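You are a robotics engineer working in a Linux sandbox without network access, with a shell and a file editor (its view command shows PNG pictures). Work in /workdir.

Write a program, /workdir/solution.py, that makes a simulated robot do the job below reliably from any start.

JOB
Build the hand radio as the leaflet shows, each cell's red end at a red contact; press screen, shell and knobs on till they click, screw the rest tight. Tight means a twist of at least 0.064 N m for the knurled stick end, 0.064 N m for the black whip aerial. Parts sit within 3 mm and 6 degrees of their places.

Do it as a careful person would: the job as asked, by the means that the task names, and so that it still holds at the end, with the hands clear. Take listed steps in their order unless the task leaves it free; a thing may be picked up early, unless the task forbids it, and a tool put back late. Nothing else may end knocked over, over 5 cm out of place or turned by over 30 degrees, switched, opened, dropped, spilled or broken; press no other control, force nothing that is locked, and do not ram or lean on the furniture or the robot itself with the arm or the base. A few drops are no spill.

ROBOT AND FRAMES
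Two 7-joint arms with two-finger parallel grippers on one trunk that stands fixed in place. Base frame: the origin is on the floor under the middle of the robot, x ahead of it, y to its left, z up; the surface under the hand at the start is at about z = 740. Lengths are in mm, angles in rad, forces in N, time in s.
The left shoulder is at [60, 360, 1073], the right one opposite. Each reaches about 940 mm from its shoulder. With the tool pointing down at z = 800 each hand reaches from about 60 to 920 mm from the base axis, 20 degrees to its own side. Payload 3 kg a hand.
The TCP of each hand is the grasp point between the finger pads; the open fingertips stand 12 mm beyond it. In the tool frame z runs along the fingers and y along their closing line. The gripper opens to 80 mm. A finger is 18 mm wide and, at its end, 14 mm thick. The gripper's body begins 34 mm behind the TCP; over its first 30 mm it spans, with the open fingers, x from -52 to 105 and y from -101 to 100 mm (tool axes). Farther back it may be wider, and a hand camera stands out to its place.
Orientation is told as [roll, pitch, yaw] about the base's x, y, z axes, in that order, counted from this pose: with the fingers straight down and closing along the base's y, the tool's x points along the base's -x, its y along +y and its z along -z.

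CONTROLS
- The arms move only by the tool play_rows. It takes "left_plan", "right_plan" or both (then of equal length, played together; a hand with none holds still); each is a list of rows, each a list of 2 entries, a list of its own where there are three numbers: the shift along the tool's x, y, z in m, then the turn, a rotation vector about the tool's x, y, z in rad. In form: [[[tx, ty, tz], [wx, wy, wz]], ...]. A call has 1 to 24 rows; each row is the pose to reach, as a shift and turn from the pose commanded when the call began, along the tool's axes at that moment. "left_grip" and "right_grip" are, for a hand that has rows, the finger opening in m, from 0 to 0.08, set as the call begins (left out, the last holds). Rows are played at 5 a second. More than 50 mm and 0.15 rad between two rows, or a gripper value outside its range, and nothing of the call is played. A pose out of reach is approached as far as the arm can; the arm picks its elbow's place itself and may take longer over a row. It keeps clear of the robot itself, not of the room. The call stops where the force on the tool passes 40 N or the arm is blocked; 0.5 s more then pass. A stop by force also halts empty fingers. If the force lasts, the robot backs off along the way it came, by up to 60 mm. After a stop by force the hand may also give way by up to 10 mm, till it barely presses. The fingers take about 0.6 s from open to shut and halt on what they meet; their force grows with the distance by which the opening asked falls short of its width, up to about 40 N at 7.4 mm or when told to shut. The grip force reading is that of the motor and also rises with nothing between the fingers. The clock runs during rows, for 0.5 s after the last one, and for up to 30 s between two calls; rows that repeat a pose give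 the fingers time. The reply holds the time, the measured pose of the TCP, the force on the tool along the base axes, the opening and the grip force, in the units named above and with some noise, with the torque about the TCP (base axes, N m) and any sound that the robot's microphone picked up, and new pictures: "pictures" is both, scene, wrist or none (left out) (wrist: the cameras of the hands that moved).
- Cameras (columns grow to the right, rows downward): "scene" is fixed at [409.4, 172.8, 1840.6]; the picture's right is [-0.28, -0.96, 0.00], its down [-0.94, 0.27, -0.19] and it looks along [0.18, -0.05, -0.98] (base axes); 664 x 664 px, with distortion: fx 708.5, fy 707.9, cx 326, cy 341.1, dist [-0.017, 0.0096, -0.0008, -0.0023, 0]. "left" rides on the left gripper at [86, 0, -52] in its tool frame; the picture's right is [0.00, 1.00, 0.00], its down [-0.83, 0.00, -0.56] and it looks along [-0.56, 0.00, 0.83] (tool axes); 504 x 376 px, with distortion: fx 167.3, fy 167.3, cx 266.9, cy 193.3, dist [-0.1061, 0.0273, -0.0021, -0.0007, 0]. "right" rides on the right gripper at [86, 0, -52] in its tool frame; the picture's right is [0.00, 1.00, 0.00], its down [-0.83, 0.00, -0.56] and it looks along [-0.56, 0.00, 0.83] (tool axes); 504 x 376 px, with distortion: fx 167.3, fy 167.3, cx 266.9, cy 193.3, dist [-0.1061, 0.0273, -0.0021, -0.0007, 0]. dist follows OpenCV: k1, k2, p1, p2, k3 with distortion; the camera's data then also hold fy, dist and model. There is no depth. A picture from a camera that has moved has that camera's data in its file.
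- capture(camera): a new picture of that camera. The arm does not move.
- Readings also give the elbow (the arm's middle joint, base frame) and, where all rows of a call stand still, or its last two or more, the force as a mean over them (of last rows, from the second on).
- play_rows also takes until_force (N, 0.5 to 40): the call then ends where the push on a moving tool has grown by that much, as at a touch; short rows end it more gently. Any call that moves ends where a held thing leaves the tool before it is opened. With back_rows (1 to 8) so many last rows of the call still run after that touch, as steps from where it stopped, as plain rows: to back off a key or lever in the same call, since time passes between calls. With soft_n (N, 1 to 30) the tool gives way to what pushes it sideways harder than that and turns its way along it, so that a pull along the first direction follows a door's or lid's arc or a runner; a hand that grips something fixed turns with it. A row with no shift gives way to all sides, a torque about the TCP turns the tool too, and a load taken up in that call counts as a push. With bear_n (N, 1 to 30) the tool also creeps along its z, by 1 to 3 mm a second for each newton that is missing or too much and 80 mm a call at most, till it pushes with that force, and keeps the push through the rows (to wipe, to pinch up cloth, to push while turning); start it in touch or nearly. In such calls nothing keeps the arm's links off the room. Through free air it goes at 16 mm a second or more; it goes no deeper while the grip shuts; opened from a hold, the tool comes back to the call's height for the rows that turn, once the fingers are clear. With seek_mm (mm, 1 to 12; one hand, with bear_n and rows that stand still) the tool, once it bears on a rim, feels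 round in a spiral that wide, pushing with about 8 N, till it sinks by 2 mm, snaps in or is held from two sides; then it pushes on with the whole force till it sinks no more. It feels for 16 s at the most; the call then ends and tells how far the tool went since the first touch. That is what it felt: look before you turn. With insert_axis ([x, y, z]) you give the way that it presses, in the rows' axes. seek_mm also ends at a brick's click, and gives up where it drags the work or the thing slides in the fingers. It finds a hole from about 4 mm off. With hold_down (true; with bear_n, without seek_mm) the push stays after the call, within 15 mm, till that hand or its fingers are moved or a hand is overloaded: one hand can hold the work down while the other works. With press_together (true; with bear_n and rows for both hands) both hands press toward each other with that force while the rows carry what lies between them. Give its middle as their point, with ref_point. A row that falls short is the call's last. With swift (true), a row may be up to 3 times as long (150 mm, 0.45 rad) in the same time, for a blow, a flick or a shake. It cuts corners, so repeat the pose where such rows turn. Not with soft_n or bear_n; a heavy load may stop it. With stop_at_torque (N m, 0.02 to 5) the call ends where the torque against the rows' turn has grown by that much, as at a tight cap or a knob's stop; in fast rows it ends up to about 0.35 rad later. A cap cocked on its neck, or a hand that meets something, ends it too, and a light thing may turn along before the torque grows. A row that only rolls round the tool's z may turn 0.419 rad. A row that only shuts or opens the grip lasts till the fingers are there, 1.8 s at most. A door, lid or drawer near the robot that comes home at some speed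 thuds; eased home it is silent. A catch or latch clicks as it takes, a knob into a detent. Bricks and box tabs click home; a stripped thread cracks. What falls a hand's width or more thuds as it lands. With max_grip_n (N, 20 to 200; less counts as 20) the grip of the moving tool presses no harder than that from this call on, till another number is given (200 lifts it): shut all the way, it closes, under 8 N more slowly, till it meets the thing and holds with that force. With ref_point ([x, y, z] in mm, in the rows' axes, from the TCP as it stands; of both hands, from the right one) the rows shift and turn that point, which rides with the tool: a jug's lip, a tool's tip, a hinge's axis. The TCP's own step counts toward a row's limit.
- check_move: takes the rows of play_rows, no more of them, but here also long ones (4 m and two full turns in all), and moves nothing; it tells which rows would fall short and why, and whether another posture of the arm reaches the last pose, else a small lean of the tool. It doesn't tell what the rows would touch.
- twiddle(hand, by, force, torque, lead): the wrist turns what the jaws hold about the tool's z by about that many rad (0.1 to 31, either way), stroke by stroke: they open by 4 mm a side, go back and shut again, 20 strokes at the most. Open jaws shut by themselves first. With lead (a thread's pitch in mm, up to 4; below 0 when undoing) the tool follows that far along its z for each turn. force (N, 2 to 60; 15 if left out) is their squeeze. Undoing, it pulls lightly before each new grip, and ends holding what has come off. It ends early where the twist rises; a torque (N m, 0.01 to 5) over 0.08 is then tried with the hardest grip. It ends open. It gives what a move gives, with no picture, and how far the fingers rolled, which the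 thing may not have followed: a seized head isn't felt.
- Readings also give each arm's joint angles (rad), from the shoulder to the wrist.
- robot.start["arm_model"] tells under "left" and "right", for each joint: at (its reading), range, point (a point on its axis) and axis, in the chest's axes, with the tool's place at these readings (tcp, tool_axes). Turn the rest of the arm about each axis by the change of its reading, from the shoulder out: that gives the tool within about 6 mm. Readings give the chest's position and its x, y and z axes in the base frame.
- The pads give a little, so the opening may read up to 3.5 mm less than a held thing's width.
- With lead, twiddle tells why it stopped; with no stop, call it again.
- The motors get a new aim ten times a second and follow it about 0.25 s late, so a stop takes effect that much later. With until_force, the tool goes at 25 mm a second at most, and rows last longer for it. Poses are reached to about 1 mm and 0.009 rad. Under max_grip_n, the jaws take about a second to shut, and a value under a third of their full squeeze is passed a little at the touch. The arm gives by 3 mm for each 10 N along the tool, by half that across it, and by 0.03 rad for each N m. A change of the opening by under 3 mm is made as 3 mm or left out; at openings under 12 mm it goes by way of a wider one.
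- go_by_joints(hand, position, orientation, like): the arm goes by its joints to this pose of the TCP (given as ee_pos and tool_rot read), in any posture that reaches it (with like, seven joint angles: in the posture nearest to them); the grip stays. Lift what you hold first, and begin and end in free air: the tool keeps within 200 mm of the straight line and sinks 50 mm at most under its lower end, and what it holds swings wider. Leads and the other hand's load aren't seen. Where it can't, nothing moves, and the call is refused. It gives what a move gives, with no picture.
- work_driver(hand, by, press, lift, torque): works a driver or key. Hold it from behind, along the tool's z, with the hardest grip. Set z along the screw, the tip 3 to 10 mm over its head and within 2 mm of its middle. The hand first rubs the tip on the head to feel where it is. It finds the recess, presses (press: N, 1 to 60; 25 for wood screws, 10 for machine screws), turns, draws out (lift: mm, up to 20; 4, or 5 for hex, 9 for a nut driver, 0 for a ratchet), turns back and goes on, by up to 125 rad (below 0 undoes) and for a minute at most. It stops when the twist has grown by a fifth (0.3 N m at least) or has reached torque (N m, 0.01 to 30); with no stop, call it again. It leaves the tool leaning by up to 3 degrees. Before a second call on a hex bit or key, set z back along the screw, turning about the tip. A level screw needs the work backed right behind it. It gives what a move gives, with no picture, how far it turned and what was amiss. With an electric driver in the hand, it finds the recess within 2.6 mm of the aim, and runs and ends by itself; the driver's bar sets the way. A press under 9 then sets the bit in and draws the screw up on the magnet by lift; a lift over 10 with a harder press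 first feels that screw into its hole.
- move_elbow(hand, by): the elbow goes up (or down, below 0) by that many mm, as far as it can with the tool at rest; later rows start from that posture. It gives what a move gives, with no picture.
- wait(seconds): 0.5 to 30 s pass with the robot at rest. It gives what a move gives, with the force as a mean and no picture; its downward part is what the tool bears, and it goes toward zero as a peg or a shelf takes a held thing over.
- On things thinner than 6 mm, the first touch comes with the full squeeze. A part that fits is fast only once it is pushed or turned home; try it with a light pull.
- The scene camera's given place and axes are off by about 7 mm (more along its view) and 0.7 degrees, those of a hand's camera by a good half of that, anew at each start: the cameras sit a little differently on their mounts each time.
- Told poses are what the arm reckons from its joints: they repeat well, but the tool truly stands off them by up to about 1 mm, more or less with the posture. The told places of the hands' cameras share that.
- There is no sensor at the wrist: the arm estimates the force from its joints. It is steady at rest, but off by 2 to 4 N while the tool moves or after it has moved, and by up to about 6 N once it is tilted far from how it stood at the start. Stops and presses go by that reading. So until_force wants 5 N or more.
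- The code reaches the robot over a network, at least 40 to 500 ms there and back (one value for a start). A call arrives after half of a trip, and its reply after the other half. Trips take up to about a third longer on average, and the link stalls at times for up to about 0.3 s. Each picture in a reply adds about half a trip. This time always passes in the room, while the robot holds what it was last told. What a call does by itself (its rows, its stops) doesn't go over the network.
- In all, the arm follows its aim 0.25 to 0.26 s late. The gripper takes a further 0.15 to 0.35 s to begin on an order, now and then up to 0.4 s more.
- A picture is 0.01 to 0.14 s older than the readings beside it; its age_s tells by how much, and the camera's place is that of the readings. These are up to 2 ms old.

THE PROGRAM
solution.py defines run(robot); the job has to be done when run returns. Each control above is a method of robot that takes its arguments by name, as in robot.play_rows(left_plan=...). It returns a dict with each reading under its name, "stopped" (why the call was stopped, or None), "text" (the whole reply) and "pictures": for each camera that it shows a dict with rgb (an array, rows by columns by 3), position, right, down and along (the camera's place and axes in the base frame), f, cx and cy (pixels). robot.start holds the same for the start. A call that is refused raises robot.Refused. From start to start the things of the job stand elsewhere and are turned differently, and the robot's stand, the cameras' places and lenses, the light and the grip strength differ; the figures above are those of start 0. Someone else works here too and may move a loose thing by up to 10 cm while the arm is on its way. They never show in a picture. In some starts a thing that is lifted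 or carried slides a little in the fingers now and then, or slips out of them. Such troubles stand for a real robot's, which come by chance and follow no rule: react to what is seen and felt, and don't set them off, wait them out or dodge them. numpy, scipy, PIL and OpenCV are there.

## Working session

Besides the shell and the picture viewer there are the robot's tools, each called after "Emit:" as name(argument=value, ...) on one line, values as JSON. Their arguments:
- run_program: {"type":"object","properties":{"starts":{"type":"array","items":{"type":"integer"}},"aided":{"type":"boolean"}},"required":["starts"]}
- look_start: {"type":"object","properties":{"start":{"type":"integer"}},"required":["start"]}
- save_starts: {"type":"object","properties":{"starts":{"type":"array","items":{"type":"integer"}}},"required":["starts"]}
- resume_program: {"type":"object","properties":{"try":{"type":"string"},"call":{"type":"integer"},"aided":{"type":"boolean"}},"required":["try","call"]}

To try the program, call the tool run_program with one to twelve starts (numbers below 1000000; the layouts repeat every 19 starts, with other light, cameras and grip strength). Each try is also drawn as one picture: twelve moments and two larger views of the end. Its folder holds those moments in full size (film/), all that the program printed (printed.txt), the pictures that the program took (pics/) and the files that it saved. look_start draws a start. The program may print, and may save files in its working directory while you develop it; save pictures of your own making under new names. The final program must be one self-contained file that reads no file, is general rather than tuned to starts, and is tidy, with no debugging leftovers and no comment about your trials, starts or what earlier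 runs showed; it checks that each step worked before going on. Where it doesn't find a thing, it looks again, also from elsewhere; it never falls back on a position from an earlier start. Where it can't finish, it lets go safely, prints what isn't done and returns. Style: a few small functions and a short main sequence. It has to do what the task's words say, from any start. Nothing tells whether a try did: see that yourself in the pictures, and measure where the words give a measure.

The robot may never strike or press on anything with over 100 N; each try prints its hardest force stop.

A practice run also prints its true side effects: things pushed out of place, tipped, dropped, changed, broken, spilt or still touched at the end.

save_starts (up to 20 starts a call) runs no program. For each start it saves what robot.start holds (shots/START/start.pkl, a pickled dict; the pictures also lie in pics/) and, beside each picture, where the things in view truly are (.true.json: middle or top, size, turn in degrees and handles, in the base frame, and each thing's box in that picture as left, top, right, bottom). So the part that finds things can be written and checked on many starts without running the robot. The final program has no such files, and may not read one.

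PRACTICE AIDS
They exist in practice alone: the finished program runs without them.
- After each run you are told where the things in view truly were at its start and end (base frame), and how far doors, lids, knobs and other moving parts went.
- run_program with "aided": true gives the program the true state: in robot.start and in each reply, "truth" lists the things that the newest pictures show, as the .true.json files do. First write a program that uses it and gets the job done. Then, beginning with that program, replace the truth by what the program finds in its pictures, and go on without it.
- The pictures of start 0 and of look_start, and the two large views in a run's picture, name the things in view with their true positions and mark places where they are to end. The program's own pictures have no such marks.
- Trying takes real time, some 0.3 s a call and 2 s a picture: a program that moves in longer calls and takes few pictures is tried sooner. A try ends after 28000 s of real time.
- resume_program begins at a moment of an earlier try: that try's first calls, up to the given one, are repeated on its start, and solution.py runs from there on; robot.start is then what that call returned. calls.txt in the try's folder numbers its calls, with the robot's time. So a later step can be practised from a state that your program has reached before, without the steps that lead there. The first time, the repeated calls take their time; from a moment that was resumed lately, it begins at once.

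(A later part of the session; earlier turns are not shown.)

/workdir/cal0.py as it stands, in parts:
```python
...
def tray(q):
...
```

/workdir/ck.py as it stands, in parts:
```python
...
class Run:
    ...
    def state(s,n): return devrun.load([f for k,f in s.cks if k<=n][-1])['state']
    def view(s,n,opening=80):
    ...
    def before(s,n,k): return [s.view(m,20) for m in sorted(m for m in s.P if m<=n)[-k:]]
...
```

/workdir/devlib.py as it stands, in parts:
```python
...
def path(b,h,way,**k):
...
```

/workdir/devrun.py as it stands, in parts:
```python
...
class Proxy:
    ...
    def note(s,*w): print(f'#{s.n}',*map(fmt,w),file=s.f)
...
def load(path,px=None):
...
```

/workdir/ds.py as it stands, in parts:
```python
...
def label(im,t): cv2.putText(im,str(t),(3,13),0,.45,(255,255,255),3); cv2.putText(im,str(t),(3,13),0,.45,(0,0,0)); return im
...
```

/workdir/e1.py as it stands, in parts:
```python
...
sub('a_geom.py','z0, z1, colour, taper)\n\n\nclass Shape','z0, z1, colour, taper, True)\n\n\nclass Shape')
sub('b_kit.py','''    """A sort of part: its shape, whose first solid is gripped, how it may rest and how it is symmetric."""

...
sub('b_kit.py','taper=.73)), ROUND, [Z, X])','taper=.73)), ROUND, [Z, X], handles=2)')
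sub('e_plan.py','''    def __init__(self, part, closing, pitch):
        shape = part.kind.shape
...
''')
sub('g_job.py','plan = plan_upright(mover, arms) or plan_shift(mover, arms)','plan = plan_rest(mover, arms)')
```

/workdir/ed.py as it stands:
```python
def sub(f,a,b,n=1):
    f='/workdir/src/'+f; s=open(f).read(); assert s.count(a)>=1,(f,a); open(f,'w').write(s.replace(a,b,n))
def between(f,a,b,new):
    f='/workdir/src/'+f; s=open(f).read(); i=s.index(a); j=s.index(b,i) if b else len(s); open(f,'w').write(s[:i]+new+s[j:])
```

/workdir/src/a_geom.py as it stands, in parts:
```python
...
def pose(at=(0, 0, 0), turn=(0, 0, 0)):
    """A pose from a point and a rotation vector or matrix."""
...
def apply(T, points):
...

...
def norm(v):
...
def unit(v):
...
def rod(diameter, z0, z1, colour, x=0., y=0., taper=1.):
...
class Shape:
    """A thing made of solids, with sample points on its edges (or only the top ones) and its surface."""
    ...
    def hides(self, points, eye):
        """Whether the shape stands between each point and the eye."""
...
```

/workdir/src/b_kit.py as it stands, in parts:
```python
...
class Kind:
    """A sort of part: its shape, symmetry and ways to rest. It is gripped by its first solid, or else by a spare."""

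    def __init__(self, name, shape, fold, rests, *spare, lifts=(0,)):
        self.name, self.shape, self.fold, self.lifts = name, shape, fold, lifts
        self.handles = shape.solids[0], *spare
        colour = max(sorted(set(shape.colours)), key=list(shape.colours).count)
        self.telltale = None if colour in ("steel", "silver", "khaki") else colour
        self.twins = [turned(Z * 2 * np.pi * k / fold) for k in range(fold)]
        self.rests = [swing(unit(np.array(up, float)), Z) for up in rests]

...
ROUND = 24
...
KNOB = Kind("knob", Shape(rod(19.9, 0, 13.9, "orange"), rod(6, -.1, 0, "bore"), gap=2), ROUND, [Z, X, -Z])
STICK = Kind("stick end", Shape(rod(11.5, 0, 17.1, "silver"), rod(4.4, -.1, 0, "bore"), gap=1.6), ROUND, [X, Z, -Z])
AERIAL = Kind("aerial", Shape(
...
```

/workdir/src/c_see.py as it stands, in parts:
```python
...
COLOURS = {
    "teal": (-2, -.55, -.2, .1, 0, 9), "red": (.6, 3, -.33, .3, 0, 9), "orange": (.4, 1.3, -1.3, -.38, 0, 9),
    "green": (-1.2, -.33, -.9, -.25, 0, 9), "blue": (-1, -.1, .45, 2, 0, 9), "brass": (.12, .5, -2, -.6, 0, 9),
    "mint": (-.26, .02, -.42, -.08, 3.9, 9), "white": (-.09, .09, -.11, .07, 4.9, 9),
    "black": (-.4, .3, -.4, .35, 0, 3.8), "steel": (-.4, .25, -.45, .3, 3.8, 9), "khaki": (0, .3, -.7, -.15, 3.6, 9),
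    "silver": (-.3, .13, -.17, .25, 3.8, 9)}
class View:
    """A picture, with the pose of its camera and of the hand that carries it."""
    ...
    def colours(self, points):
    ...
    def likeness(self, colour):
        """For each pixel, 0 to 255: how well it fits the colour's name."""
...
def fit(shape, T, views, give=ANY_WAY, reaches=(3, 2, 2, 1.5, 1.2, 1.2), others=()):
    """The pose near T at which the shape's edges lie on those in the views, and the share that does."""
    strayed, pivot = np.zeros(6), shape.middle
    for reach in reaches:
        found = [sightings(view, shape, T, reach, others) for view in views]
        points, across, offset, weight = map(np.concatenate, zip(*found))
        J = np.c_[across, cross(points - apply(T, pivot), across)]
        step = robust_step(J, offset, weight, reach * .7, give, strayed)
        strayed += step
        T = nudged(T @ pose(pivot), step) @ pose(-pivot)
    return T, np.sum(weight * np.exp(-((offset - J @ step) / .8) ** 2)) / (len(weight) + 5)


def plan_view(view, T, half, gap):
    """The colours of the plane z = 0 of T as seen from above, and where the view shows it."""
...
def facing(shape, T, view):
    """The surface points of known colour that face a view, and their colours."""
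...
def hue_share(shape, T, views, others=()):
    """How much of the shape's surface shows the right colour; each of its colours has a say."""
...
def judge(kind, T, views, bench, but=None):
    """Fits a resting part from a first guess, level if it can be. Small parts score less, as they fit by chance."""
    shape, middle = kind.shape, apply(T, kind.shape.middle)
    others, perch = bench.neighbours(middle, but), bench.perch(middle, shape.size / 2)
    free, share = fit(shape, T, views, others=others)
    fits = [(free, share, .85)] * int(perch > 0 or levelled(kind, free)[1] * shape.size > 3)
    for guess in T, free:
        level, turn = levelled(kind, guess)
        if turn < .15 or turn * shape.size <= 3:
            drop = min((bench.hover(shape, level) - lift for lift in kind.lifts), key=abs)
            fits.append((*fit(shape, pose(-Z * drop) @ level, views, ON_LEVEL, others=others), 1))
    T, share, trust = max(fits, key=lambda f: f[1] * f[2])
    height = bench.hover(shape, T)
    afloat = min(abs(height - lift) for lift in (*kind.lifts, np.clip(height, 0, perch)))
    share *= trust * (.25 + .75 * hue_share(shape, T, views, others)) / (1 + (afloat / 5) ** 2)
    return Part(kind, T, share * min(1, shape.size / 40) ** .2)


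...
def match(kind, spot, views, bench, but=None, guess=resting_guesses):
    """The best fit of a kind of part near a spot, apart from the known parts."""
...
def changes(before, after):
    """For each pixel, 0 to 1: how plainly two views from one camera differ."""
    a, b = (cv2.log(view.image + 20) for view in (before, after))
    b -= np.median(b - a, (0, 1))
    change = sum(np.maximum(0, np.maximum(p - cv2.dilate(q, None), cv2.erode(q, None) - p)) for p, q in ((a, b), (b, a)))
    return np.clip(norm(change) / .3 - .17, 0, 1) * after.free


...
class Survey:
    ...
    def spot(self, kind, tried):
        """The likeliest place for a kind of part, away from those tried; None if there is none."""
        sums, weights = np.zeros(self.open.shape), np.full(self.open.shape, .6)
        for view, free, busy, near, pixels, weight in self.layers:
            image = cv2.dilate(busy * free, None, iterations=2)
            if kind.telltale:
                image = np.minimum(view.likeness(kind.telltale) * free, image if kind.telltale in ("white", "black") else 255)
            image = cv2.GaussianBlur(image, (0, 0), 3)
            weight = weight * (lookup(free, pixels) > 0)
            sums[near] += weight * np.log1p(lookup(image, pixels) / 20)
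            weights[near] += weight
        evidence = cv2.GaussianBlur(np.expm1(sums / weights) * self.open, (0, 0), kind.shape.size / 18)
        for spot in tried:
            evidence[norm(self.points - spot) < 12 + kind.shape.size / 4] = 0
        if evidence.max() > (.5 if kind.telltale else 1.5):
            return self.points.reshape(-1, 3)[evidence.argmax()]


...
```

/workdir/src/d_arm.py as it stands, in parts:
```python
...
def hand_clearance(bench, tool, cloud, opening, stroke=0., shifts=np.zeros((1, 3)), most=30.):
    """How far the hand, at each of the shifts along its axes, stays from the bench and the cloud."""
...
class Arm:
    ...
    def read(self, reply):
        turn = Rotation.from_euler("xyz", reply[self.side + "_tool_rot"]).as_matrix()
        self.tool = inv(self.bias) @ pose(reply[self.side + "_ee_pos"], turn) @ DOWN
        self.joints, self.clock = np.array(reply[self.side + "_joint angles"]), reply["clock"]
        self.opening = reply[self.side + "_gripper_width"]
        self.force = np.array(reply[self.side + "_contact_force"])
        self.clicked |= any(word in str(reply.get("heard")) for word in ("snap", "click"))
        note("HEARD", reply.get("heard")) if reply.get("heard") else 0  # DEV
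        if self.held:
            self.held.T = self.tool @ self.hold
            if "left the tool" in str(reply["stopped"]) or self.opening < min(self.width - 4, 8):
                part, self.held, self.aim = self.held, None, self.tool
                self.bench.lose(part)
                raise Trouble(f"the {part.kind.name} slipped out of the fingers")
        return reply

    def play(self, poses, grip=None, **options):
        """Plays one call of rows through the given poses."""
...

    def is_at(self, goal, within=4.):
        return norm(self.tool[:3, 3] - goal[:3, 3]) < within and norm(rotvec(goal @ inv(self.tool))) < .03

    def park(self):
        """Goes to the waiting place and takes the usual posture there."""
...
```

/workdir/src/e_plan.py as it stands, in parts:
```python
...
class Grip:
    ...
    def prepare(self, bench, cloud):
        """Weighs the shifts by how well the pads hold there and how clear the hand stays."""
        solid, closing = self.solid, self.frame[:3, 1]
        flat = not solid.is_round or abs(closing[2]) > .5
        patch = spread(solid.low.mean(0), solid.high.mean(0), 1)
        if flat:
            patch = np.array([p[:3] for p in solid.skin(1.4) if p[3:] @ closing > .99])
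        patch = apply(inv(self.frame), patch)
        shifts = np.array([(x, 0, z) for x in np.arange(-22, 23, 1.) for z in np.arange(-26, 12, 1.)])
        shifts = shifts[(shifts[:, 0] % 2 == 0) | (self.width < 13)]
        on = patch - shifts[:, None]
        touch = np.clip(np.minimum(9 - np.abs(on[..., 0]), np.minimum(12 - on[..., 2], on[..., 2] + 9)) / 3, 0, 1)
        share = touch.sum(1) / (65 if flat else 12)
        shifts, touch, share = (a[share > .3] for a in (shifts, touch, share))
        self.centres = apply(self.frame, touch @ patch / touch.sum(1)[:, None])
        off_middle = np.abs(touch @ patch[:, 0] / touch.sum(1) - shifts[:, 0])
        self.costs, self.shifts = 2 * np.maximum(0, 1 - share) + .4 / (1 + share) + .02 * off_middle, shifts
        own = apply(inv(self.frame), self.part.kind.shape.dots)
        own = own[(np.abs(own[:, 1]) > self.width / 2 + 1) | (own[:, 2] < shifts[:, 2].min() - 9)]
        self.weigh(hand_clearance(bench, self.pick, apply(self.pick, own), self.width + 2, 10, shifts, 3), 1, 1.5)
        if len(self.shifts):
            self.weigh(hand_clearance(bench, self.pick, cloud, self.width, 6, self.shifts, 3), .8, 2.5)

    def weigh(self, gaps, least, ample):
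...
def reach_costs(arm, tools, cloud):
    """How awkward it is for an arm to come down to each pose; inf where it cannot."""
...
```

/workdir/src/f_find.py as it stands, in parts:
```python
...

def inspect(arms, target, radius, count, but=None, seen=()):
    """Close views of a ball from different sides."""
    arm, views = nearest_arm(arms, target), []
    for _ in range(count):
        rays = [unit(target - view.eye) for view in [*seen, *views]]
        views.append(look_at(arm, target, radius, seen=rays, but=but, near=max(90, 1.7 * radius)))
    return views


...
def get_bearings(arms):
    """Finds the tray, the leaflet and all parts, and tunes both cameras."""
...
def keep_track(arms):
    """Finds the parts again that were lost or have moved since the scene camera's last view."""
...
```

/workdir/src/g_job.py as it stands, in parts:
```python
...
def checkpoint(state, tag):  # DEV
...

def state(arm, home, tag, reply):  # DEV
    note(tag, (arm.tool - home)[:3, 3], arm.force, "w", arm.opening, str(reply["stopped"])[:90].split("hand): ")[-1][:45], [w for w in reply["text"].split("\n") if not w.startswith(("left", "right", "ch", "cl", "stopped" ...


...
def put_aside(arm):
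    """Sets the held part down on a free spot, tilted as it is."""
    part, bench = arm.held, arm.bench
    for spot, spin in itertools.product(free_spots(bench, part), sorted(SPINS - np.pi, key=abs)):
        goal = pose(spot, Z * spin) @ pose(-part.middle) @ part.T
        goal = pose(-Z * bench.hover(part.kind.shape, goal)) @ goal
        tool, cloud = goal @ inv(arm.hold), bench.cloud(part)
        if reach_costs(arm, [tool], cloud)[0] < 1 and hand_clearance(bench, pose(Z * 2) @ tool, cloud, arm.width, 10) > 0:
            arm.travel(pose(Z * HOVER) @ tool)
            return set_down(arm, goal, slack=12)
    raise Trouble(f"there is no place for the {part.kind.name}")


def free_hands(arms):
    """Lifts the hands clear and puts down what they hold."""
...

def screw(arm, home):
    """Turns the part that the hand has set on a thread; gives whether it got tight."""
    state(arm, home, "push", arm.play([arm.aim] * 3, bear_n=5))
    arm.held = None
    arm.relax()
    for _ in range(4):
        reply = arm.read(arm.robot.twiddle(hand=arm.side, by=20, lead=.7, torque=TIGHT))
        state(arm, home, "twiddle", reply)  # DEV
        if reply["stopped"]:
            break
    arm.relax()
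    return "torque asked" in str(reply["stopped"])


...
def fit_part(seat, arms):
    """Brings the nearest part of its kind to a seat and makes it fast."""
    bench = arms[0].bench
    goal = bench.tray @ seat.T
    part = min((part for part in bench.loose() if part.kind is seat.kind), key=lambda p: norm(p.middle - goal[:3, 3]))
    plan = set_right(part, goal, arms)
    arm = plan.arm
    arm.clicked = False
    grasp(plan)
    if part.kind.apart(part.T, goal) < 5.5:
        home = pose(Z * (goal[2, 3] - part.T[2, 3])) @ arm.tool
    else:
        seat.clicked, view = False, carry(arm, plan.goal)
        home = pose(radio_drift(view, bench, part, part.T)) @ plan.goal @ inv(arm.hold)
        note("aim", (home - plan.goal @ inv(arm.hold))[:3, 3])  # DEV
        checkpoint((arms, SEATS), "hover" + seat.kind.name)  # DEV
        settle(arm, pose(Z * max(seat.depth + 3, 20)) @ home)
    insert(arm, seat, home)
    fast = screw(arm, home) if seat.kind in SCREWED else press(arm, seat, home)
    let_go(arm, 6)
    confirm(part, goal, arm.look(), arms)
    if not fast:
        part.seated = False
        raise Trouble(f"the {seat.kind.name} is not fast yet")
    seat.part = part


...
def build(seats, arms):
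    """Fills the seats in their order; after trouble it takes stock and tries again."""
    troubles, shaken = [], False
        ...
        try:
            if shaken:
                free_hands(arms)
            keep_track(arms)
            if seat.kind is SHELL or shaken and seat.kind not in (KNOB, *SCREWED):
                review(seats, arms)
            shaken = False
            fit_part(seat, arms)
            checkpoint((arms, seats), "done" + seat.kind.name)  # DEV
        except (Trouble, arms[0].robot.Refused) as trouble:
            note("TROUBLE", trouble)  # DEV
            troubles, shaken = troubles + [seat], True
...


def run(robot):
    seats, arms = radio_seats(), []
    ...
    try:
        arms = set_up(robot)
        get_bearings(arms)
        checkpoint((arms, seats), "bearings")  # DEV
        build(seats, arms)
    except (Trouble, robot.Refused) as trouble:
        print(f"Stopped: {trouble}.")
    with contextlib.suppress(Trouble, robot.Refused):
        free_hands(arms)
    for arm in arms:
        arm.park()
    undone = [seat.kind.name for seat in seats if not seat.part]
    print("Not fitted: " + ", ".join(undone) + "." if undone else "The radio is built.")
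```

View /workdir/v/a.png

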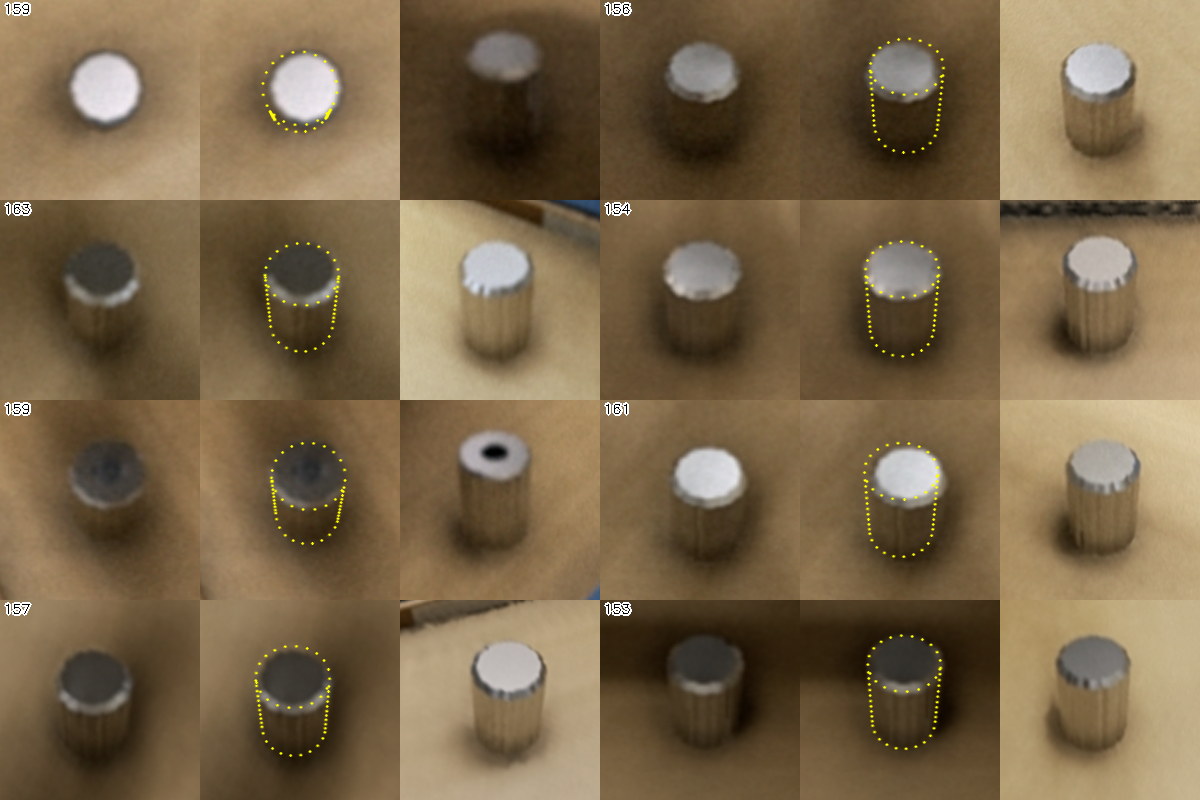

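```bash
cd /workdir; cat > t45.py <<'E'
from ck import *
import pickle,os,c_see,collections
KN=devrun.KINDS
if not os.path.exists('v/loc.pkl'):
    cases=[]
    for f in sorted(glob.glob('runs/016_*/trace.txt')):
        R=Run(f.split('/')[1]); cnt=collections.Counter()
        for l in open(f):
            m=re.match(r'#(\d+) locate (.*?) ([\d.e-]+) \[(.*)\] (\S+) (\S+)',l)
            if m and float(m[3])>.1 and m[2] in('stick end','pot','sender','speaker','screen','aerial','knob'):
                cnt[m[2]]+=1
                if m[2]!='stick end' and cnt[m[2]]>1: continue
                n=int(m[1]); b=R.state(n)[0][0].bench; mid=np.array(m[4].split(),float)
                b.parts=[p for p in b.parts if p.kind is not KN[m[2]] or p.seated]; b.scene=None
                cases.append((m[2],float(m[3]),float(m[6]),R.run,n,mid,[(dict(v.picture,rgb=v.picture['rgb'].astype(np.float16),raw=None),v.camera,v.tool) for v in R.before(n,2)],b))
    devrun.P(open('v/loc.pkl','wb')).dump(cases)
cases=devrun.load('v/loc.pkl'); out=collections.defaultdict(list)
for name,sc,ln,run,n,mid,V,b in cases:
    V=[View(p,c,t,20) for p,c,t in V]
    out[name+('/up' if ln<.5 else '/ly')*(name=='stick end')].append(match(STICK,mid,V,b).score)
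    if name=='stick end': out['bare'].append(match(STICK,mid+(0,45,0),V,b).score)
for k,v in out.items(): v=np.sort(v); print(k,len(v),v[:4],np.median(v).round(2),v[-4:])
E
OMP_NUM_THREADS=1 python t45.py; python - <<'E'
from ed import *
between('c_see.py','def facing(','def hue_share(','''def facing(shape, T, view):
    """The surface points of known colour that face a view, and their colours; silver mirrors the ground it faces."""
    skin, eye = shape.skin, apply(inv(T), view.eye)
    rays = unit(eye - skin[:, :3])
    cosine = np.sum(rays * skin[:, 3:], 1)
    seen = (cosine > .2) & np.isin(shape.colours, list(COLOURS))
    seen &= (shape.colours != "silver") | ((2 * cosine[:, None] * skin[:, 3:] - rays) @ T[2, :3] > 0)
    seen[seen] = ~shape.hides(skin[seen, :3], eye)
    return apply(T, skin[seen, :3]), shape.colours[seen]


''')
E
echo; OMP_NUM_THREADS=1 python t45.py
```

```text
sender 12 [0.13 0.15 0.15 0.16] 0.2 [0.24 0.24 0.28 0.28]
screen 12 [0.08 0.12 0.12 0.15] 0.18 [0.24 0.25 0.25 0.28]
speaker 12 [0.2  0.2  0.21 0.22] 0.24 [0.26 0.26 0.26 0.26]
pot 12 [0.11 0.11 0.11 0.12] 0.14 [0.17 0.18 0.19 0.22]
knob 11 [0.07 0.07 0.07 0.07] 0.07 [0.08 0.08 0.09 0.09]
stick end/ly 33 [0.25 0.26 0.28 0.3 ] 0.38 [0.46 0.47 0.48 0.58]
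bare 59 [0.   0.   0.   0.01] 0.04 [0.12 0.12 0.14 0.21]
stick end/up 26 [0.17 0.19 0.19 0.2 ] 0.24 [0.27 0.27 0.28 0.29]
aerial 11 [0.1  0.1  0.1  0.11] 0.12 [0.13 0.13 0.13 0.13]

sender 12 [0.15 0.16 0.17 0.19] 0.22 [0.25 0.28 0.28 0.32]
screen 12 [0.09 0.11 0.12 0.15] 0.21 [0.24 0.25 0.26 0.31]
speaker 12 [0.26 0.27 0.29 0.3 ] 0.31 [0.32 0.32 0.35 0.36]
pot 12 [0.11 0.12 0.13 0.15] 0.16 [0.17 0.19 0.2  0.21]
knob 11 [0.07 0.07 0.07 0.07] 0.07 [0.08 0.08 0.09 0.09]
stick end/ly 33 [0.31 0.35 0.36 0.37] 0.46 [0.52 0.53 0.54 0.62]
bare 59 [0.   0.   0.   0.01] 0.04 [0.13 0.13 0.16 0.21]
stick end/up 26 [0.33 0.35 0.36 0.36] 0.41 [0.49 0.5  0.52 0.53]
aerial 11 [0.1  0.1  0.1  0.11] 0.11 [0.12 0.12 0.12 0.12]
```

```bash
cd /workdir; cat > t46.py <<'E'
from ck import *
import collections
KN=devrun.KINDS
cases=devrun.load('v/loc.pkl'); out=collections.defaultdict(list)
for name,sc,ln,run,n,mid,V,b in cases:
    V=[View(p,c,t,20) for p,c,t in V]
    if name in('sender','speaker','screen'): out[name].append(match(KN[name],mid,V,b).score/match(STICK,mid,V,b).score)
    elif name=='stick end' and n%3==0: out[name].append(match(STICK,mid,V,b).score/max(match(k,mid,V,b).score for k in (SPEAKER,SENDER,POT,SCREEN)))
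for k,v in out.items(): v=np.sort(v); print(k,len(v),v[:6],np.median(v).round(2))
E
OMP_NUM_THREADS=1 python t46.py; grep -h " identify " runs/016_*/trace.txt | sed -E 's/.*identify (.*) \[.*\] \[\(.(.*)., (.*)\)\]/\2 \3/' | awk '{s=$NF; $NF=""; if(s>.2&&s<.37)a[$0]=a[$0]" "s}END{for(k in a)print k,a[k]}'
```

```text
sender 12 [0.92 1.03 1.29 1.46 1.63 1.8 ] 1.97
screen 12 [1.11 1.71 1.78 1.92 2.09 2.14] 2.18
speaker 12 [1.12 1.17 1.18 1.19 1.21 1.24] 1.24
stick end 26 [1.86 1.86 1.93 2.11 2.2  2.24] 2.5
stick end   0.31 0.35 0.31 0.29 0.36 0.34 0.35 0.36 0.32 0.23 0.32 0.31 0.36
screen   0.35 0.36
cell   0.3 0.31 0.36 0.36 0.32 0.36 0.36 0.29
speaker   0.29 0.36
blue gimbal   0.36 0.36 0.32
sender   0.3
knob   0.34
```

```bash
cd /workdir; python - <<'E'
from ed import *
sub('b_kit.py','''*spare, lifts=(0,)):
        self.name, self.shape, self.fold, self.lifts = name, shape, fold, lifts
''','''*spare, lifts=(0,), trust=1.):
        self.name, self.shape, self.fold, self.lifts = name, shape, fold, lifts
        self.trust = trust * min(1, shape.size / 40) ** .2  # small and plain shapes may fit a picture by chance
''')
sub('b_kit.py','''STICK = Kind("stick end", Shape(rod(11.5, 0, 17.1, "silver"), rod(4.4, -.1, 0, "bore"), gap=1.6), ROUND, [X, Z, -Z])''','''STICK = Kind("stick end", Shape(rod(11.5, 0, 17.1, "silver"), rod(4.4, -.1, 0, "bore"), gap=1.6), ROUND, [X, Z, -Z],
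             trust=.83)''')
sub('c_see.py','share * min(1, shape.size / 40) ** .2)','share * kind.trust)')
sub('c_see.py',' Small parts score less, as they fit by chance.','')
sub('f_find.py','''def inspect(arms, target, radius, count, but=None, seen=()):''','''def inspect(arms, target, radius, count, but=None):''')
sub('f_find.py','for view in [*seen, *views]]','for view in views]')
E
for s in 152 153 154 155 156 157 158 159 161 162 163 164; do f=runs/016_start$s/trace.txt; echo $s $(grep "CHECKPOINT bearings" $f | cut -d' ' -f1,5) idents $(grep -c " identify " $f) low $(grep " identify " $f | grep -cE ", 0\.([01][0-9]?|2[0-7]?)\)") tune $(grep " tune " $f | awk '{print $NF}') routes $(grep " route " $f | awk '{print $4}' | sort -n | head -3) det $(grep -c DETOUR $f); done; grep -h "scene " runs/016_*/trace.txt | grep "^#" | tr '\n' ';'
```

```text
152 #112 456.9 idents 20 low 3 tune 0.754 0.824 0.786 0.833 routes -87.3 -30.6 -0.147 det 2
153 #116 462.3 idents 16 low 0 tune 0.788 0.785 0.784 0.807 routes -0.314 det 1
154 #120 465.0 idents 16 low 0 tune 0.653 0.796 0.694 0.819 routes det 0
155 #115 481.2 idents 17 low 0 tune 0.848 0.853 0.864 0.864 routes -0.748 det 0
156 #121 501.1 idents 16 low 0 tune 0.881 0.808 0.887 0.825 routes -2.47 det 1
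157 #117 448.9 idents 16 low 0 tune 0.78 0.751 0.81 0.783 routes det 1
158 #111 400.0 idents 16 low 0 tune 0.776 0.798 0.798 0.804 routes -2.96 det 0
159 #125 501.4 idents 17 low 1 tune 0.801 0.665 0.811 0.702 routes -8.09 -2.73 -0.178 det 0
161 #109 433.5 idents 16 low 0 tune 0.849 0.79 0.86 0.812 routes det 0
162 #113 459.5 idents 16 low 0 tune 0.84 0.66 0.861 0.69 routes det 0
163 #117 502.5 idents 16 low 0 tune 0.847 0.647 0.866 0.667 routes -1.42 det 0
164 #112 411.3 idents 16 low 0 tune 0.833 0.833 0.85 0.854 routes det 0
#112 scene 54.1 5.51 0.629;#116 scene 64.6 5.22 0.715;#120 scene 51.9 7.18 0.677;#115 scene 65.8 6.34 0.745;#121 scene 71.2 7.39 0.747;#117 scene 52.1 9.54 0.676;#111 scene 49.1 7.04 0.664;#125 scene 50.8 6.65 0.751;#109 scene 58.2 5.47 0.715;#113 scene 54.9 5.89 0.711;#117 scene 51.7 9.59 0.708;#112 scene 57.1 6.65 0.697;
```

```bash
cd /workdir; grep -hE "^#.* (route|DETOUR)" runs/016_start152/trace.txt | cut -c1-120; grep -E "^#.* DETOUR" runs/016_start15[367]/trace.txt | cut -c1-140; N=$(grep -m1 -E "route .* -87" runs/016_start152/trace.txt | cut -d' ' -f1 | tr -d '#'); grep -E "^  ($((N-1))|$N|$((N+1))|$((N+2))|$((N+3))|$((N+4))) " runs/016_start152/trace.txt | cut -c1-200;  grep -hE "^  [0-9]+ .*(blocked|passed|REFUSED)" runs/016_*/trace.txt | cut -c1-250 | head; grep -h "REFUSED" runs/016_*/trace.txt | cut -c1-200 | sed -E 's/^ *[0-9]+ //' | sort | uniq -c | sort -rn | head -5
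```

```text
#117 route 110 -0.147 8
#229 route 240 -87.3 44
#229 DETOUR left [869.8 314.7 811. ] [428.26 164.42 811.36]
#238 route 240 -30.6 14
#238 DETOUR left [427.  164.5 810.9] [468.59 222.47 782.2 ]
runs/016_start153/trace.txt:#217 DETOUR left [659.8 -98.5 821.8] [656.63 -99.13 819.43]
runs/016_start156/trace.txt:#318 DETOUR right [523.94 221.85 803.56] [528.34 220.78 802.91]
runs/016_start157/trace.txt:#328 DETOUR left [ 695.4 -110.2  825.7] [ 692.01 -109.84  822.69]
  228 t625 play_ l 1x[0. 0. 0.] {'pictures': 'wrist', 'max_grip_n': 45, 'left_grip': 0.0} -> [869.5 314.6 766.7] F[ 0.2 -0.8  2. ] w23.0  []
  229 t626 play_ l 2x[-21.16 -15.31 -36.65]  -> [869.8 314.7 811. ] F[ 0.9 -0.6 -1.8] w23.0  []
  230 t632 play_ l 19x[ 284.1  -333.93 -439.3 ]  -> [ 370.3  459.9 1148.6] F[0.7 0.4 1.1] w23.0  []
  231 t633 go_by l   -> [ 370.3  459.8 1148.7] F[ 0.8  0.4 -0.2] w23.0  []
  232 t639 play_ l 24x[ -58.26 -295.58  337.64]  -> [428.5 165.  811.9] F[0.2 0.5 0.5] w23.0  []
  233 t640 play_ l 1x[0. 0. 0.] {'pictures': 'wrist'} -> [428.5 165.  811.8] F[0.3 0.4 0.5] w23.0  []
```

```bash
cd /workdir; grep -h -A6 "seated aerial" runs/016_*/trace.txt | grep -E "seated aerial|locate aerial" | cut -c1-100; grep -h -A6 -E "seated (cell|red gimbal|blue gimbal)" runs/016_*/trace.txt | grep -E "^#.* locate" | cut -c1-100 | head -20
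```

```text
#716 seated aerial [ 0.2  -0.1   0.22] 0.573 0.737
#699 seated aerial [-0.03 -0.6  -0.55] 2.28 0.658
#660 seated aerial [-0.73 -0.21 -0.03] 2.21 0.675
#613 seated aerial [-0.68 -1.03 -0.25] 2.84 0.701
#617 locate aerial 0.557 [744.81  49.06 827.36] 1.41 0.00258
#716 seated aerial [0.49 0.29 0.11] 1.01 0.688
#619 seated aerial [ 0.08 -0.92 -0.36] 2.81 0.67
#623 locate aerial 0.52 [744.8  -50.02 827.74] 0.915 0.00421
#688 seated aerial [ 0.21 -0.29 -0.79] 1.37 0.691
#543 seated aerial [-0.39 -0.19 -0.16] 1.94 0.62
#746 seated aerial [-0.01 -0.55 -0.9 ] 2.49 0.649
#602 seated aerial [-0.03 -0.34 -1.17] 2.98 0.624
#606 locate aerial 0.575 [695.07 -49.86 828.01] 0.694 0.00255
#824 seated aerial [-0.15 -0.23  0.81] 1.13 0.717
#458 locate red gimbal 0.374 [700.89  99.32 777.51] 1.76 0.0066
#435 locate blue gimbal 0.382 [484.03  -3.98 762.91] 0.182 1.41e-06
#463 locate upper shell 0.813 [ 704.81 -345.13  768.24] 0.748 3.65e-08
#169 locate cell 0.289 [401.75 384.98 748.94] 1.19 1.57
#469 locate blue gimbal 0.425 [651.51 -49.89 777.37] 1.58 0.00808
#356 locate upper shell 0.851 [ 655.37 -344.49  768.45] 0.704 2.11e-08
#454 locate upper shell 0.827 [ 618.83 -295.37  768.41] 0.249 8.02e-08
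#141 locate cell 0.42 [605.71  -1.29 765.52] 1.37 1.55
#460 locate blue gimbal 0.428 [649.03 -99.62 777.15] 1.39 0.00931
#404 locate upper shell 0.778 [ 704.86 -294.69  769.08] 0.956 7.6e-08
#296 locate pot 0.538 [472.62   4.05 760.76] 0.419 2.58e-08
#363 locate upper shell 0.802 [ 704.07 -295.31  768.62] 0.349 4.21e-08
#194 locate sender 0.494 [470.74  85.84 760.06] 0.826 1.41e-06
#306 locate pot 0.626 [484.2  228.03 748.77] 0.743 1.57
#415 locate pot 0.48 [470.07  84.06 760.96] 0.239 1.41e-06
#382 locate upper shell 0.691 [ 655.55 -294.61  769.5 ] 1.81 6.32e-08
#266 locate screen 0.594 [458.52 -28.1  752.14] 0.23 1.41e-06
#629 locate blue gimbal 0.427 [ 650.22 -149.56  777.3 ] 0.568 0.00731
```

```bash
cd /workdir; cat > t47.py <<'E'
from ck import *
import sys
ims=[]
for d in sorted(glob.glob(f'runs/{sys.argv[1]}_*')):
    R=Run(d.split('/')[1]); b=R.arms[0].bench; n0=[k for k,f in R.cks if 'bearings' in f][0]
    V=[R.view(n) for n in R.P if n<=n0]
    def top(T,half,gap,V):
        best=max(V,key=lambda v:plan_view(v,T,half,8)[1].mean()*10-norm(v.eye-T[:3,3])/100+3*unit(v.eye-T[:3,3])@T[:3,2])
        return np.ascontiguousarray(plan_view(best,T,half,gap)[0][::-1,::-1,::-1].clip(0,255).astype(np.uint8))
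    a=top(b.tray@pose((-44,0,14)),(16,92),.5,V)
    n1=[k for k,f in R.cks if 'donebluegimbal' in f][-1]; V2=[R.view(n) for n in R.P if n1<n<=n1+14]
    c=top(b.tray@pose((-34,0,20)),(26,92),.5,V2)
    ims.append(np.vstack([label(a,d[14:]),c]))
while len(ims)%3: ims.append(ims[-1]*0)
cv2.imwrite('v/a.png',np.vstack([np.hstack(ims[i:i+3]) for i in range(0,len(ims),3)]))
E
OMP_NUM_THREADS=1 python t47.py 016
```

```text
(no output)
```

View /workdir/v/a.png

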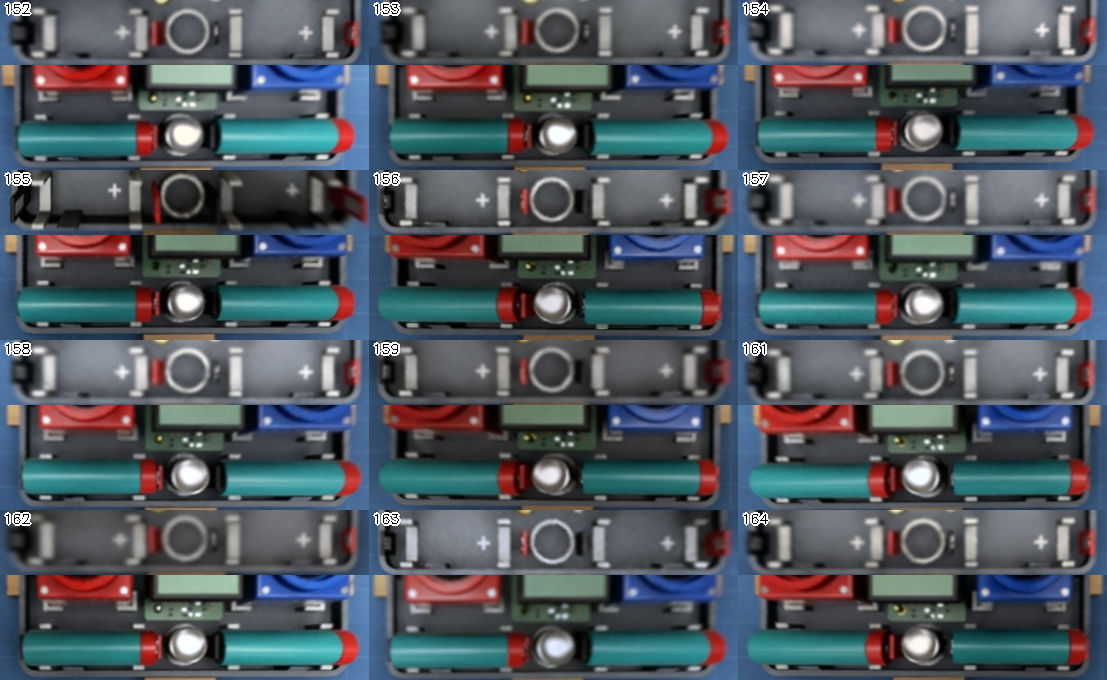

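```bash
cd /workdir; python - <<'E'
from ed import *
import re
sub('d_arm.py','within=4.)','within=6.5)')
sub('d_arm.py','''        note("HEARD",''','''        self.last = dict(stopped=reply["stopped"], text=reply["text"]) if "text" in reply else None  # DEV
        note("HEARD",''')
sub('g_job.py','''def state(arm, home, tag, reply):  # DEV
''','''def state(arm, home, tag):  # DEV
    reply = arm.last  # DEV
''')
s=open('src/g_job.py').read()
s=s.replace('        state(arm, home, "twiddle", reply)  # DEV','        state(arm, arm.aim, "twiddle")  # DEV')
s=re.sub(r'(?m)^( +)state\(arm, home, ("\w+"), (arm\..*)\)$',r'\1\3\n\1state(arm, home, \2)  # DEV',s)
s=s.replace('''def screw(arm, home):''','def screw(arm):').replace('screw(arm, home) if','screw(arm) if')
s=s.replace('''    arm.play([arm.aim] * 3, bear_n=5)
    state(arm, home, "push")  # DEV
''','''    arm.play([arm.aim] * 3, bear_n=5)
''')
s=s.replace('''            if shaken:
                free_hands(arms)
            keep_track(arms)
''','''            if shaken:
                free_hands(arms)
            if not arms[0].bench.scene:
                get_bearings(arms)
                checkpoint((arms, seats), "bearings")  # DEV
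            keep_track(arms)
''').replace('''        get_bearings(arms)
        checkpoint((arms, seats), "bearings")  # DEV
        build(''','''        build(''')
s=s.replace('''        except (Trouble, arms[0].robot.Refused) as trouble:
            note("TROUBLE", trouble)  # DEV''','''        except (Trouble, ValueError, arms[0].robot.Refused) as trouble:
            note("TROUBLE", trouble, "" if isinstance(trouble, Trouble) else __import__("traceback").format_exc())  # DEV''')
s=s.replace('''    except (Trouble, robot.Refused) as trouble:
        print(f"Stopped: {trouble}.")
    with contextlib.suppress(Trouble, robot.Refused):
        free_hands(arms)
    for arm in arms:
        arm.park()
''','''    except (Trouble, ValueError, robot.Refused) as trouble:
        print(f"Stopped: {trouble}.")
    withdraw(arms)
''').replace('''def run(robot):''','''def withdraw(arms):
    """Puts down what the hands still hold and takes them clear of the bench."""
    with contextlib.suppress(Trouble, ValueError):
        free_hands(arms)
    for arm in arms:
        with contextlib.suppress(Trouble):
            arm.park()


def run(robot):''')
open('src/g_job.py','w').write(s)
sub('e_plan.py','''        self.weigh(hand_clearance(bench, self.pick, apply(self.pick, own), self.width + 2, 10, shifts, 3), 1, 1.5)
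''','''        if len(shifts):
            self.weigh(hand_clearance(bench, self.pick, apply(self.pick, own), self.width + 2, 10, shifts, 3), 1, 1.5)
''')
sub('e_plan.py','shifts[:, 2].min() - 9)]','shifts[:, 2].min(initial=12) - 9)]')
E
cat > build.py <<'E'
import re,sys
out=''
for f in 'a_geom b_kit c_see d_arm e_plan f_find g_job'.split():
    out+=''.join(l for l in open(f'/workdir/src/{f}.py') if not l.rstrip().endswith('# DEV'))+'\n'
out=re.sub(r'\n{4,}','\n\n\n',out).rstrip('\n')+'\n'
compile(out,'final','exec')
open(sys.argv[1],'w').write(out)
print(len(out.split('\n')),'lines; longest',max(map(len,out.split('\n'))))
E
python build.py final.py; awk 'length>120{print FILENAME": "FNR": "length}' final.py; sed -n '/^def set_down/,/^def put_aside/p;/^def insert/,/^def confirm/p;/^def build/,$p' final.py; grep -nE "note\(|checkpoint|state\(|DEV|SEATS" final.py
```

```text
1843 lines; longest 126
final.py: 746: 121
final.py: 789: 126
final.py: 1633: 122
final.py: 1723: 121
def set_down(arm, goal, slack=0.):
    """Lowers the held part onto the mat or the table and lets go; it may hang lower than thought by the slack."""
    part, home = arm.held, goal @ inv(arm.hold)
    arm.line(pose(Z * (5 + slack)) @ home)
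    arm.line(pose(-Z * (1 + slack)) @ home, step=2, until_force=5)
    let_go(arm, 10)
    part.T = on_ground(part.kind, part.T, part.middle, arm.bench)


def put_aside(arm):
def insert(arm, seat, home):
    """Lowers the held part into its seat, feeling for the seat if it meets a rim."""
    sunk = home[2, 3] + (5.3 if seat.kind in SCREWED else 2.8)
    arm.line(pose(Z * (home[2, 3] - 3 - arm.aim[2, 3])) @ arm.aim, step=2, until_force=6)
    for width in (3, 5):
        if arm.tool[2, 3] > sunk:
            touch = arm.tool[2, 3]
            arm.play([arm.aim], bear_n=seat.push, seek_mm=width)
            arm.relax()
            if seat.kind in SCREWED and arm.tool[2, 3] < touch - 3:
                return
    if arm.tool[2, 3] > sunk:
        raise Trouble(f"the {seat.kind.name} did not go in")


def press(arm, seat, home):
    """Pushes the held part home; gives whether it is fast. Till it clicks, if it should, it is set on a little aside."""
    arm.play([arm.aim] * 6, bear_n=seat.push)
    for x, y in sorted(itertools.product((-1, 1, 0), repeat=2), key=norm):
        seat.clicked |= arm.clicked
        if seat.clicked or seat.kind not in CLICKED:
            return True
        arm.relax()
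        arm.follow([pose(4.5 * Z) @ home, pose(4.5 * Z + 1.8 * unit(x * X + y * Y)) @ home])
        arm.play([arm.aim] * 15, bear_n=30)
    seat.clicked |= arm.clicked
    return seat.clicked


def screw(arm):
    """Turns the part that the hand has set on a thread; gives whether it got tight."""
    arm.play([arm.aim] * 3, bear_n=5)
    arm.held = None
    arm.relax()
    for _ in range(4):
        reply = arm.read(arm.robot.twiddle(hand=arm.side, by=20, lead=.7, torque=TIGHT))
        if reply["stopped"]:
            break
    arm.relax()
    return "torque asked" in str(reply["stopped"])


def confirm(part, goal, view, arms):
def build(seats, arms):
    """Fills the seats in their order; after trouble it takes stock and tries again."""
    troubles, shaken = [], False
    while seat := next((seat for seat in seats if not seat.part), None):
        try:
            if shaken:
                free_hands(arms)
            if not arms[0].bench.scene:
                get_bearings(arms)
            keep_track(arms)
            if seat.kind is SHELL or shaken and seat.kind not in (KNOB, *SCREWED):
                review(seats, arms)
            shaken = False
            fit_part(seat, arms)
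        except (Trouble, ValueError, arms[0].robot.Refused) as trouble:
            troubles, shaken = troubles + [seat], True
            if troubles.count(seat) == TRIES or max(arm.clock for arm in arms) > PATIENCE:
                raise
            print(f"Trying again: {trouble}.")


def withdraw(arms):
    """Puts down what the hands still hold and takes them clear of the bench."""
    with contextlib.suppress(Trouble, ValueError):
        free_hands(arms)
    for arm in arms:
        with contextlib.suppress(Trouble):
            arm.park()


def run(robot):
    seats, arms = radio_seats(), []
    try:
        arms = set_up(robot)
        build(seats, arms)
    except (Trouble, ValueError, robot.Refused) as trouble:
        print(f"Stopped: {trouble}.")
    withdraw(arms)
    undone = [seat.kind.name for seat in seats if not seat.part]
    print("Not fitted: " + ", ".join(undone) + "." if undone else "The radio is built.")
```

```bash
cd /workdir; python - <<'E'
from ed import *
sub('c_see.py','''    change = sum(np.maximum(0, np.maximum(p - cv2.dilate(q, None), cv2.erode(q, None) - p)) for p, q in ((a, b), (b, a)))
''','''    change = sum(np.maximum(p - cv2.dilate(q, None), cv2.erode(q, None) - p).clip(0) for p, q in ((a, b), (b, a)))
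''')
sub('c_see.py','''                image = np.minimum(view.likeness(kind.telltale) * free, image if kind.telltale in ("white", "black") else 255)
''','''                most = image if kind.telltale in ("white", "black") else 255
                image = np.minimum(view.likeness(kind.telltale) * free, most)
''')
sub('g_job.py','''        if reach_costs(arm, [tool], cloud)[0] < 1 and hand_clearance(bench, pose(Z * 2) @ tool, cloud, arm.width, 10) > 0:
''','''        clear = hand_clearance(bench, pose(Z * 2) @ tool, cloud, arm.width, 10) > 0
        if clear and reach_costs(arm, [tool], cloud)[0] < 1:
''')
sub('g_job.py','Pushes the held part home; gives whether it is fast. Till it clicks, if it should, it is set on a little aside.','Pushes the held part home; gives whether it is fast. A missing click is sought by setting it on a bit aside.')
E
python build.py final.py; cat t19.py | head -30; (OMP_NUM_THREADS=1 timeout 500 python t19.py 1 5 9 13 14 > v/p1.txt 2>&1 & OMP_NUM_THREADS=1 timeout 500 python t19.py 15 16 17 18 8 > v/p2.txt 2>&1; wait); cut -c1-260 v/p1.txt v/p2.txt | tail -40
```

```text
1845 lines; longest 120
from off import *
for s in map(int,sys.argv[1:]):
    arms=offline(s); b=arms[0].bench; out=[]; t0=time.time(); miss=[k.name for k in b.missing()]
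    b.missing=lambda: []
    for seat in radio_seats():
        goal=b.tray@seat.T; L=[p for p in b.loose() if p.kind is seat.kind]
        if not L: continue
        p=min(L,key=lambda p:norm(p.middle-goal[:3,3])); steps=[]
        for _ in range(6):
            pl=plan_seat(p,goal,arms)
            if pl: break
            for mv in sorted([o for o in b.loose() if norm(o.middle-p.middle)<150],key=lambda o:norm(o.middle-p.middle)):
                pl2=plan_rest(mv,arms); k=pl2 and ('up' if lean(pl2.goal)<.4 else 'lay')+str(round(pl2.width))
                if pl2: break
            if not pl2: steps.append('FAIL'); break
            steps.append(f"{k}{'' if mv is p else ':'+mv.kind.name}({pl2.cost:.1f})"); mv.T=on_ground(mv.kind,pl2.goal,apply(pl2.goal,mv.kind.shape.middle),b)
        if steps or pl.cost>2: out.append(f"{seat.kind.name} {' '.join(steps)} {pl and round(pl.cost,1)}")
        p.T,p.seated=goal,True
    print(s,round(time.time()-t0),miss,out,flush=True)
1 20 [] ['sender up16(1.2) 0.5', 'board  2.3', 'red gimbal  3.5', 'blue gimbal  4.5', 'knob up20(6.0) 0.6', 'stick end up12(4.6) 0.2', 'stick end lay12(3.2) up12(6.8) 0.3']
5 19 [] ['board  2.3', 'screen up40(2.3) 1.6', 'pot up22(3.6) 0.6', 'blue gimbal  3.2', 'stick end up12(3.1) 0.2', 'stick end lay12(0.9) up12(5.9) 0.2']
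9 14 [] ['board  2.3', 'red gimbal up44(1.6) 1.8', 'blue gimbal  2.6', 'stick end up12(3.4) 0.2', 'stick end up12(3.4) 0.2']
13 14 [] ['cell  2.0', 'board  2.3', 'screen up40(4.4) 1.0', 'stick end up12(3.4) 0.2', 'stick end up12(4.1) 0.2']
14 20 [] ['sender up36(5.0) 0.6', 'board  2.3', 'stick end up12(4.2) 0.2', 'stick end lay17(2.0) up12(6.3) 0.2']
15 35 [] ['board  2.3', 'screen up44:red gimbal(1.1) up40(2.0) 1.0', 'knob up20(3.0) 0.6', 'stick end lay12(0.3) up12(6.7) 0.2', 'stick end up12(3.7) 0.2', 'aerial up12(0.5) 0.2']
16 15 [] ['cell lay18(1.4) 1.1', 'speaker up18(1.0) 1.0', 'board  2.3', 'pot up22(2.4) 0.6', 'red gimbal  3.3', 'stick end up12(3.2) 0.2', 'stick end up12(3.3) 0.2']
17 12 [] ['sender  3.3', 'speaker  2.1', 'board  2.3', 'red gimbal  3.1', 'blue gimbal  4.0', 'stick end up12(3.5) 0.2', 'stick end up12(3.6) 0.3']
18 13 [] ['board  2.3', 'stick end up12(3.8) 0.2', 'stick end up12(3.6) 0.2']
8 18 [] ['board  2.3', 'stick end up12(6.6) 0.2', 'stick end up12(3.5) 0.2']
```

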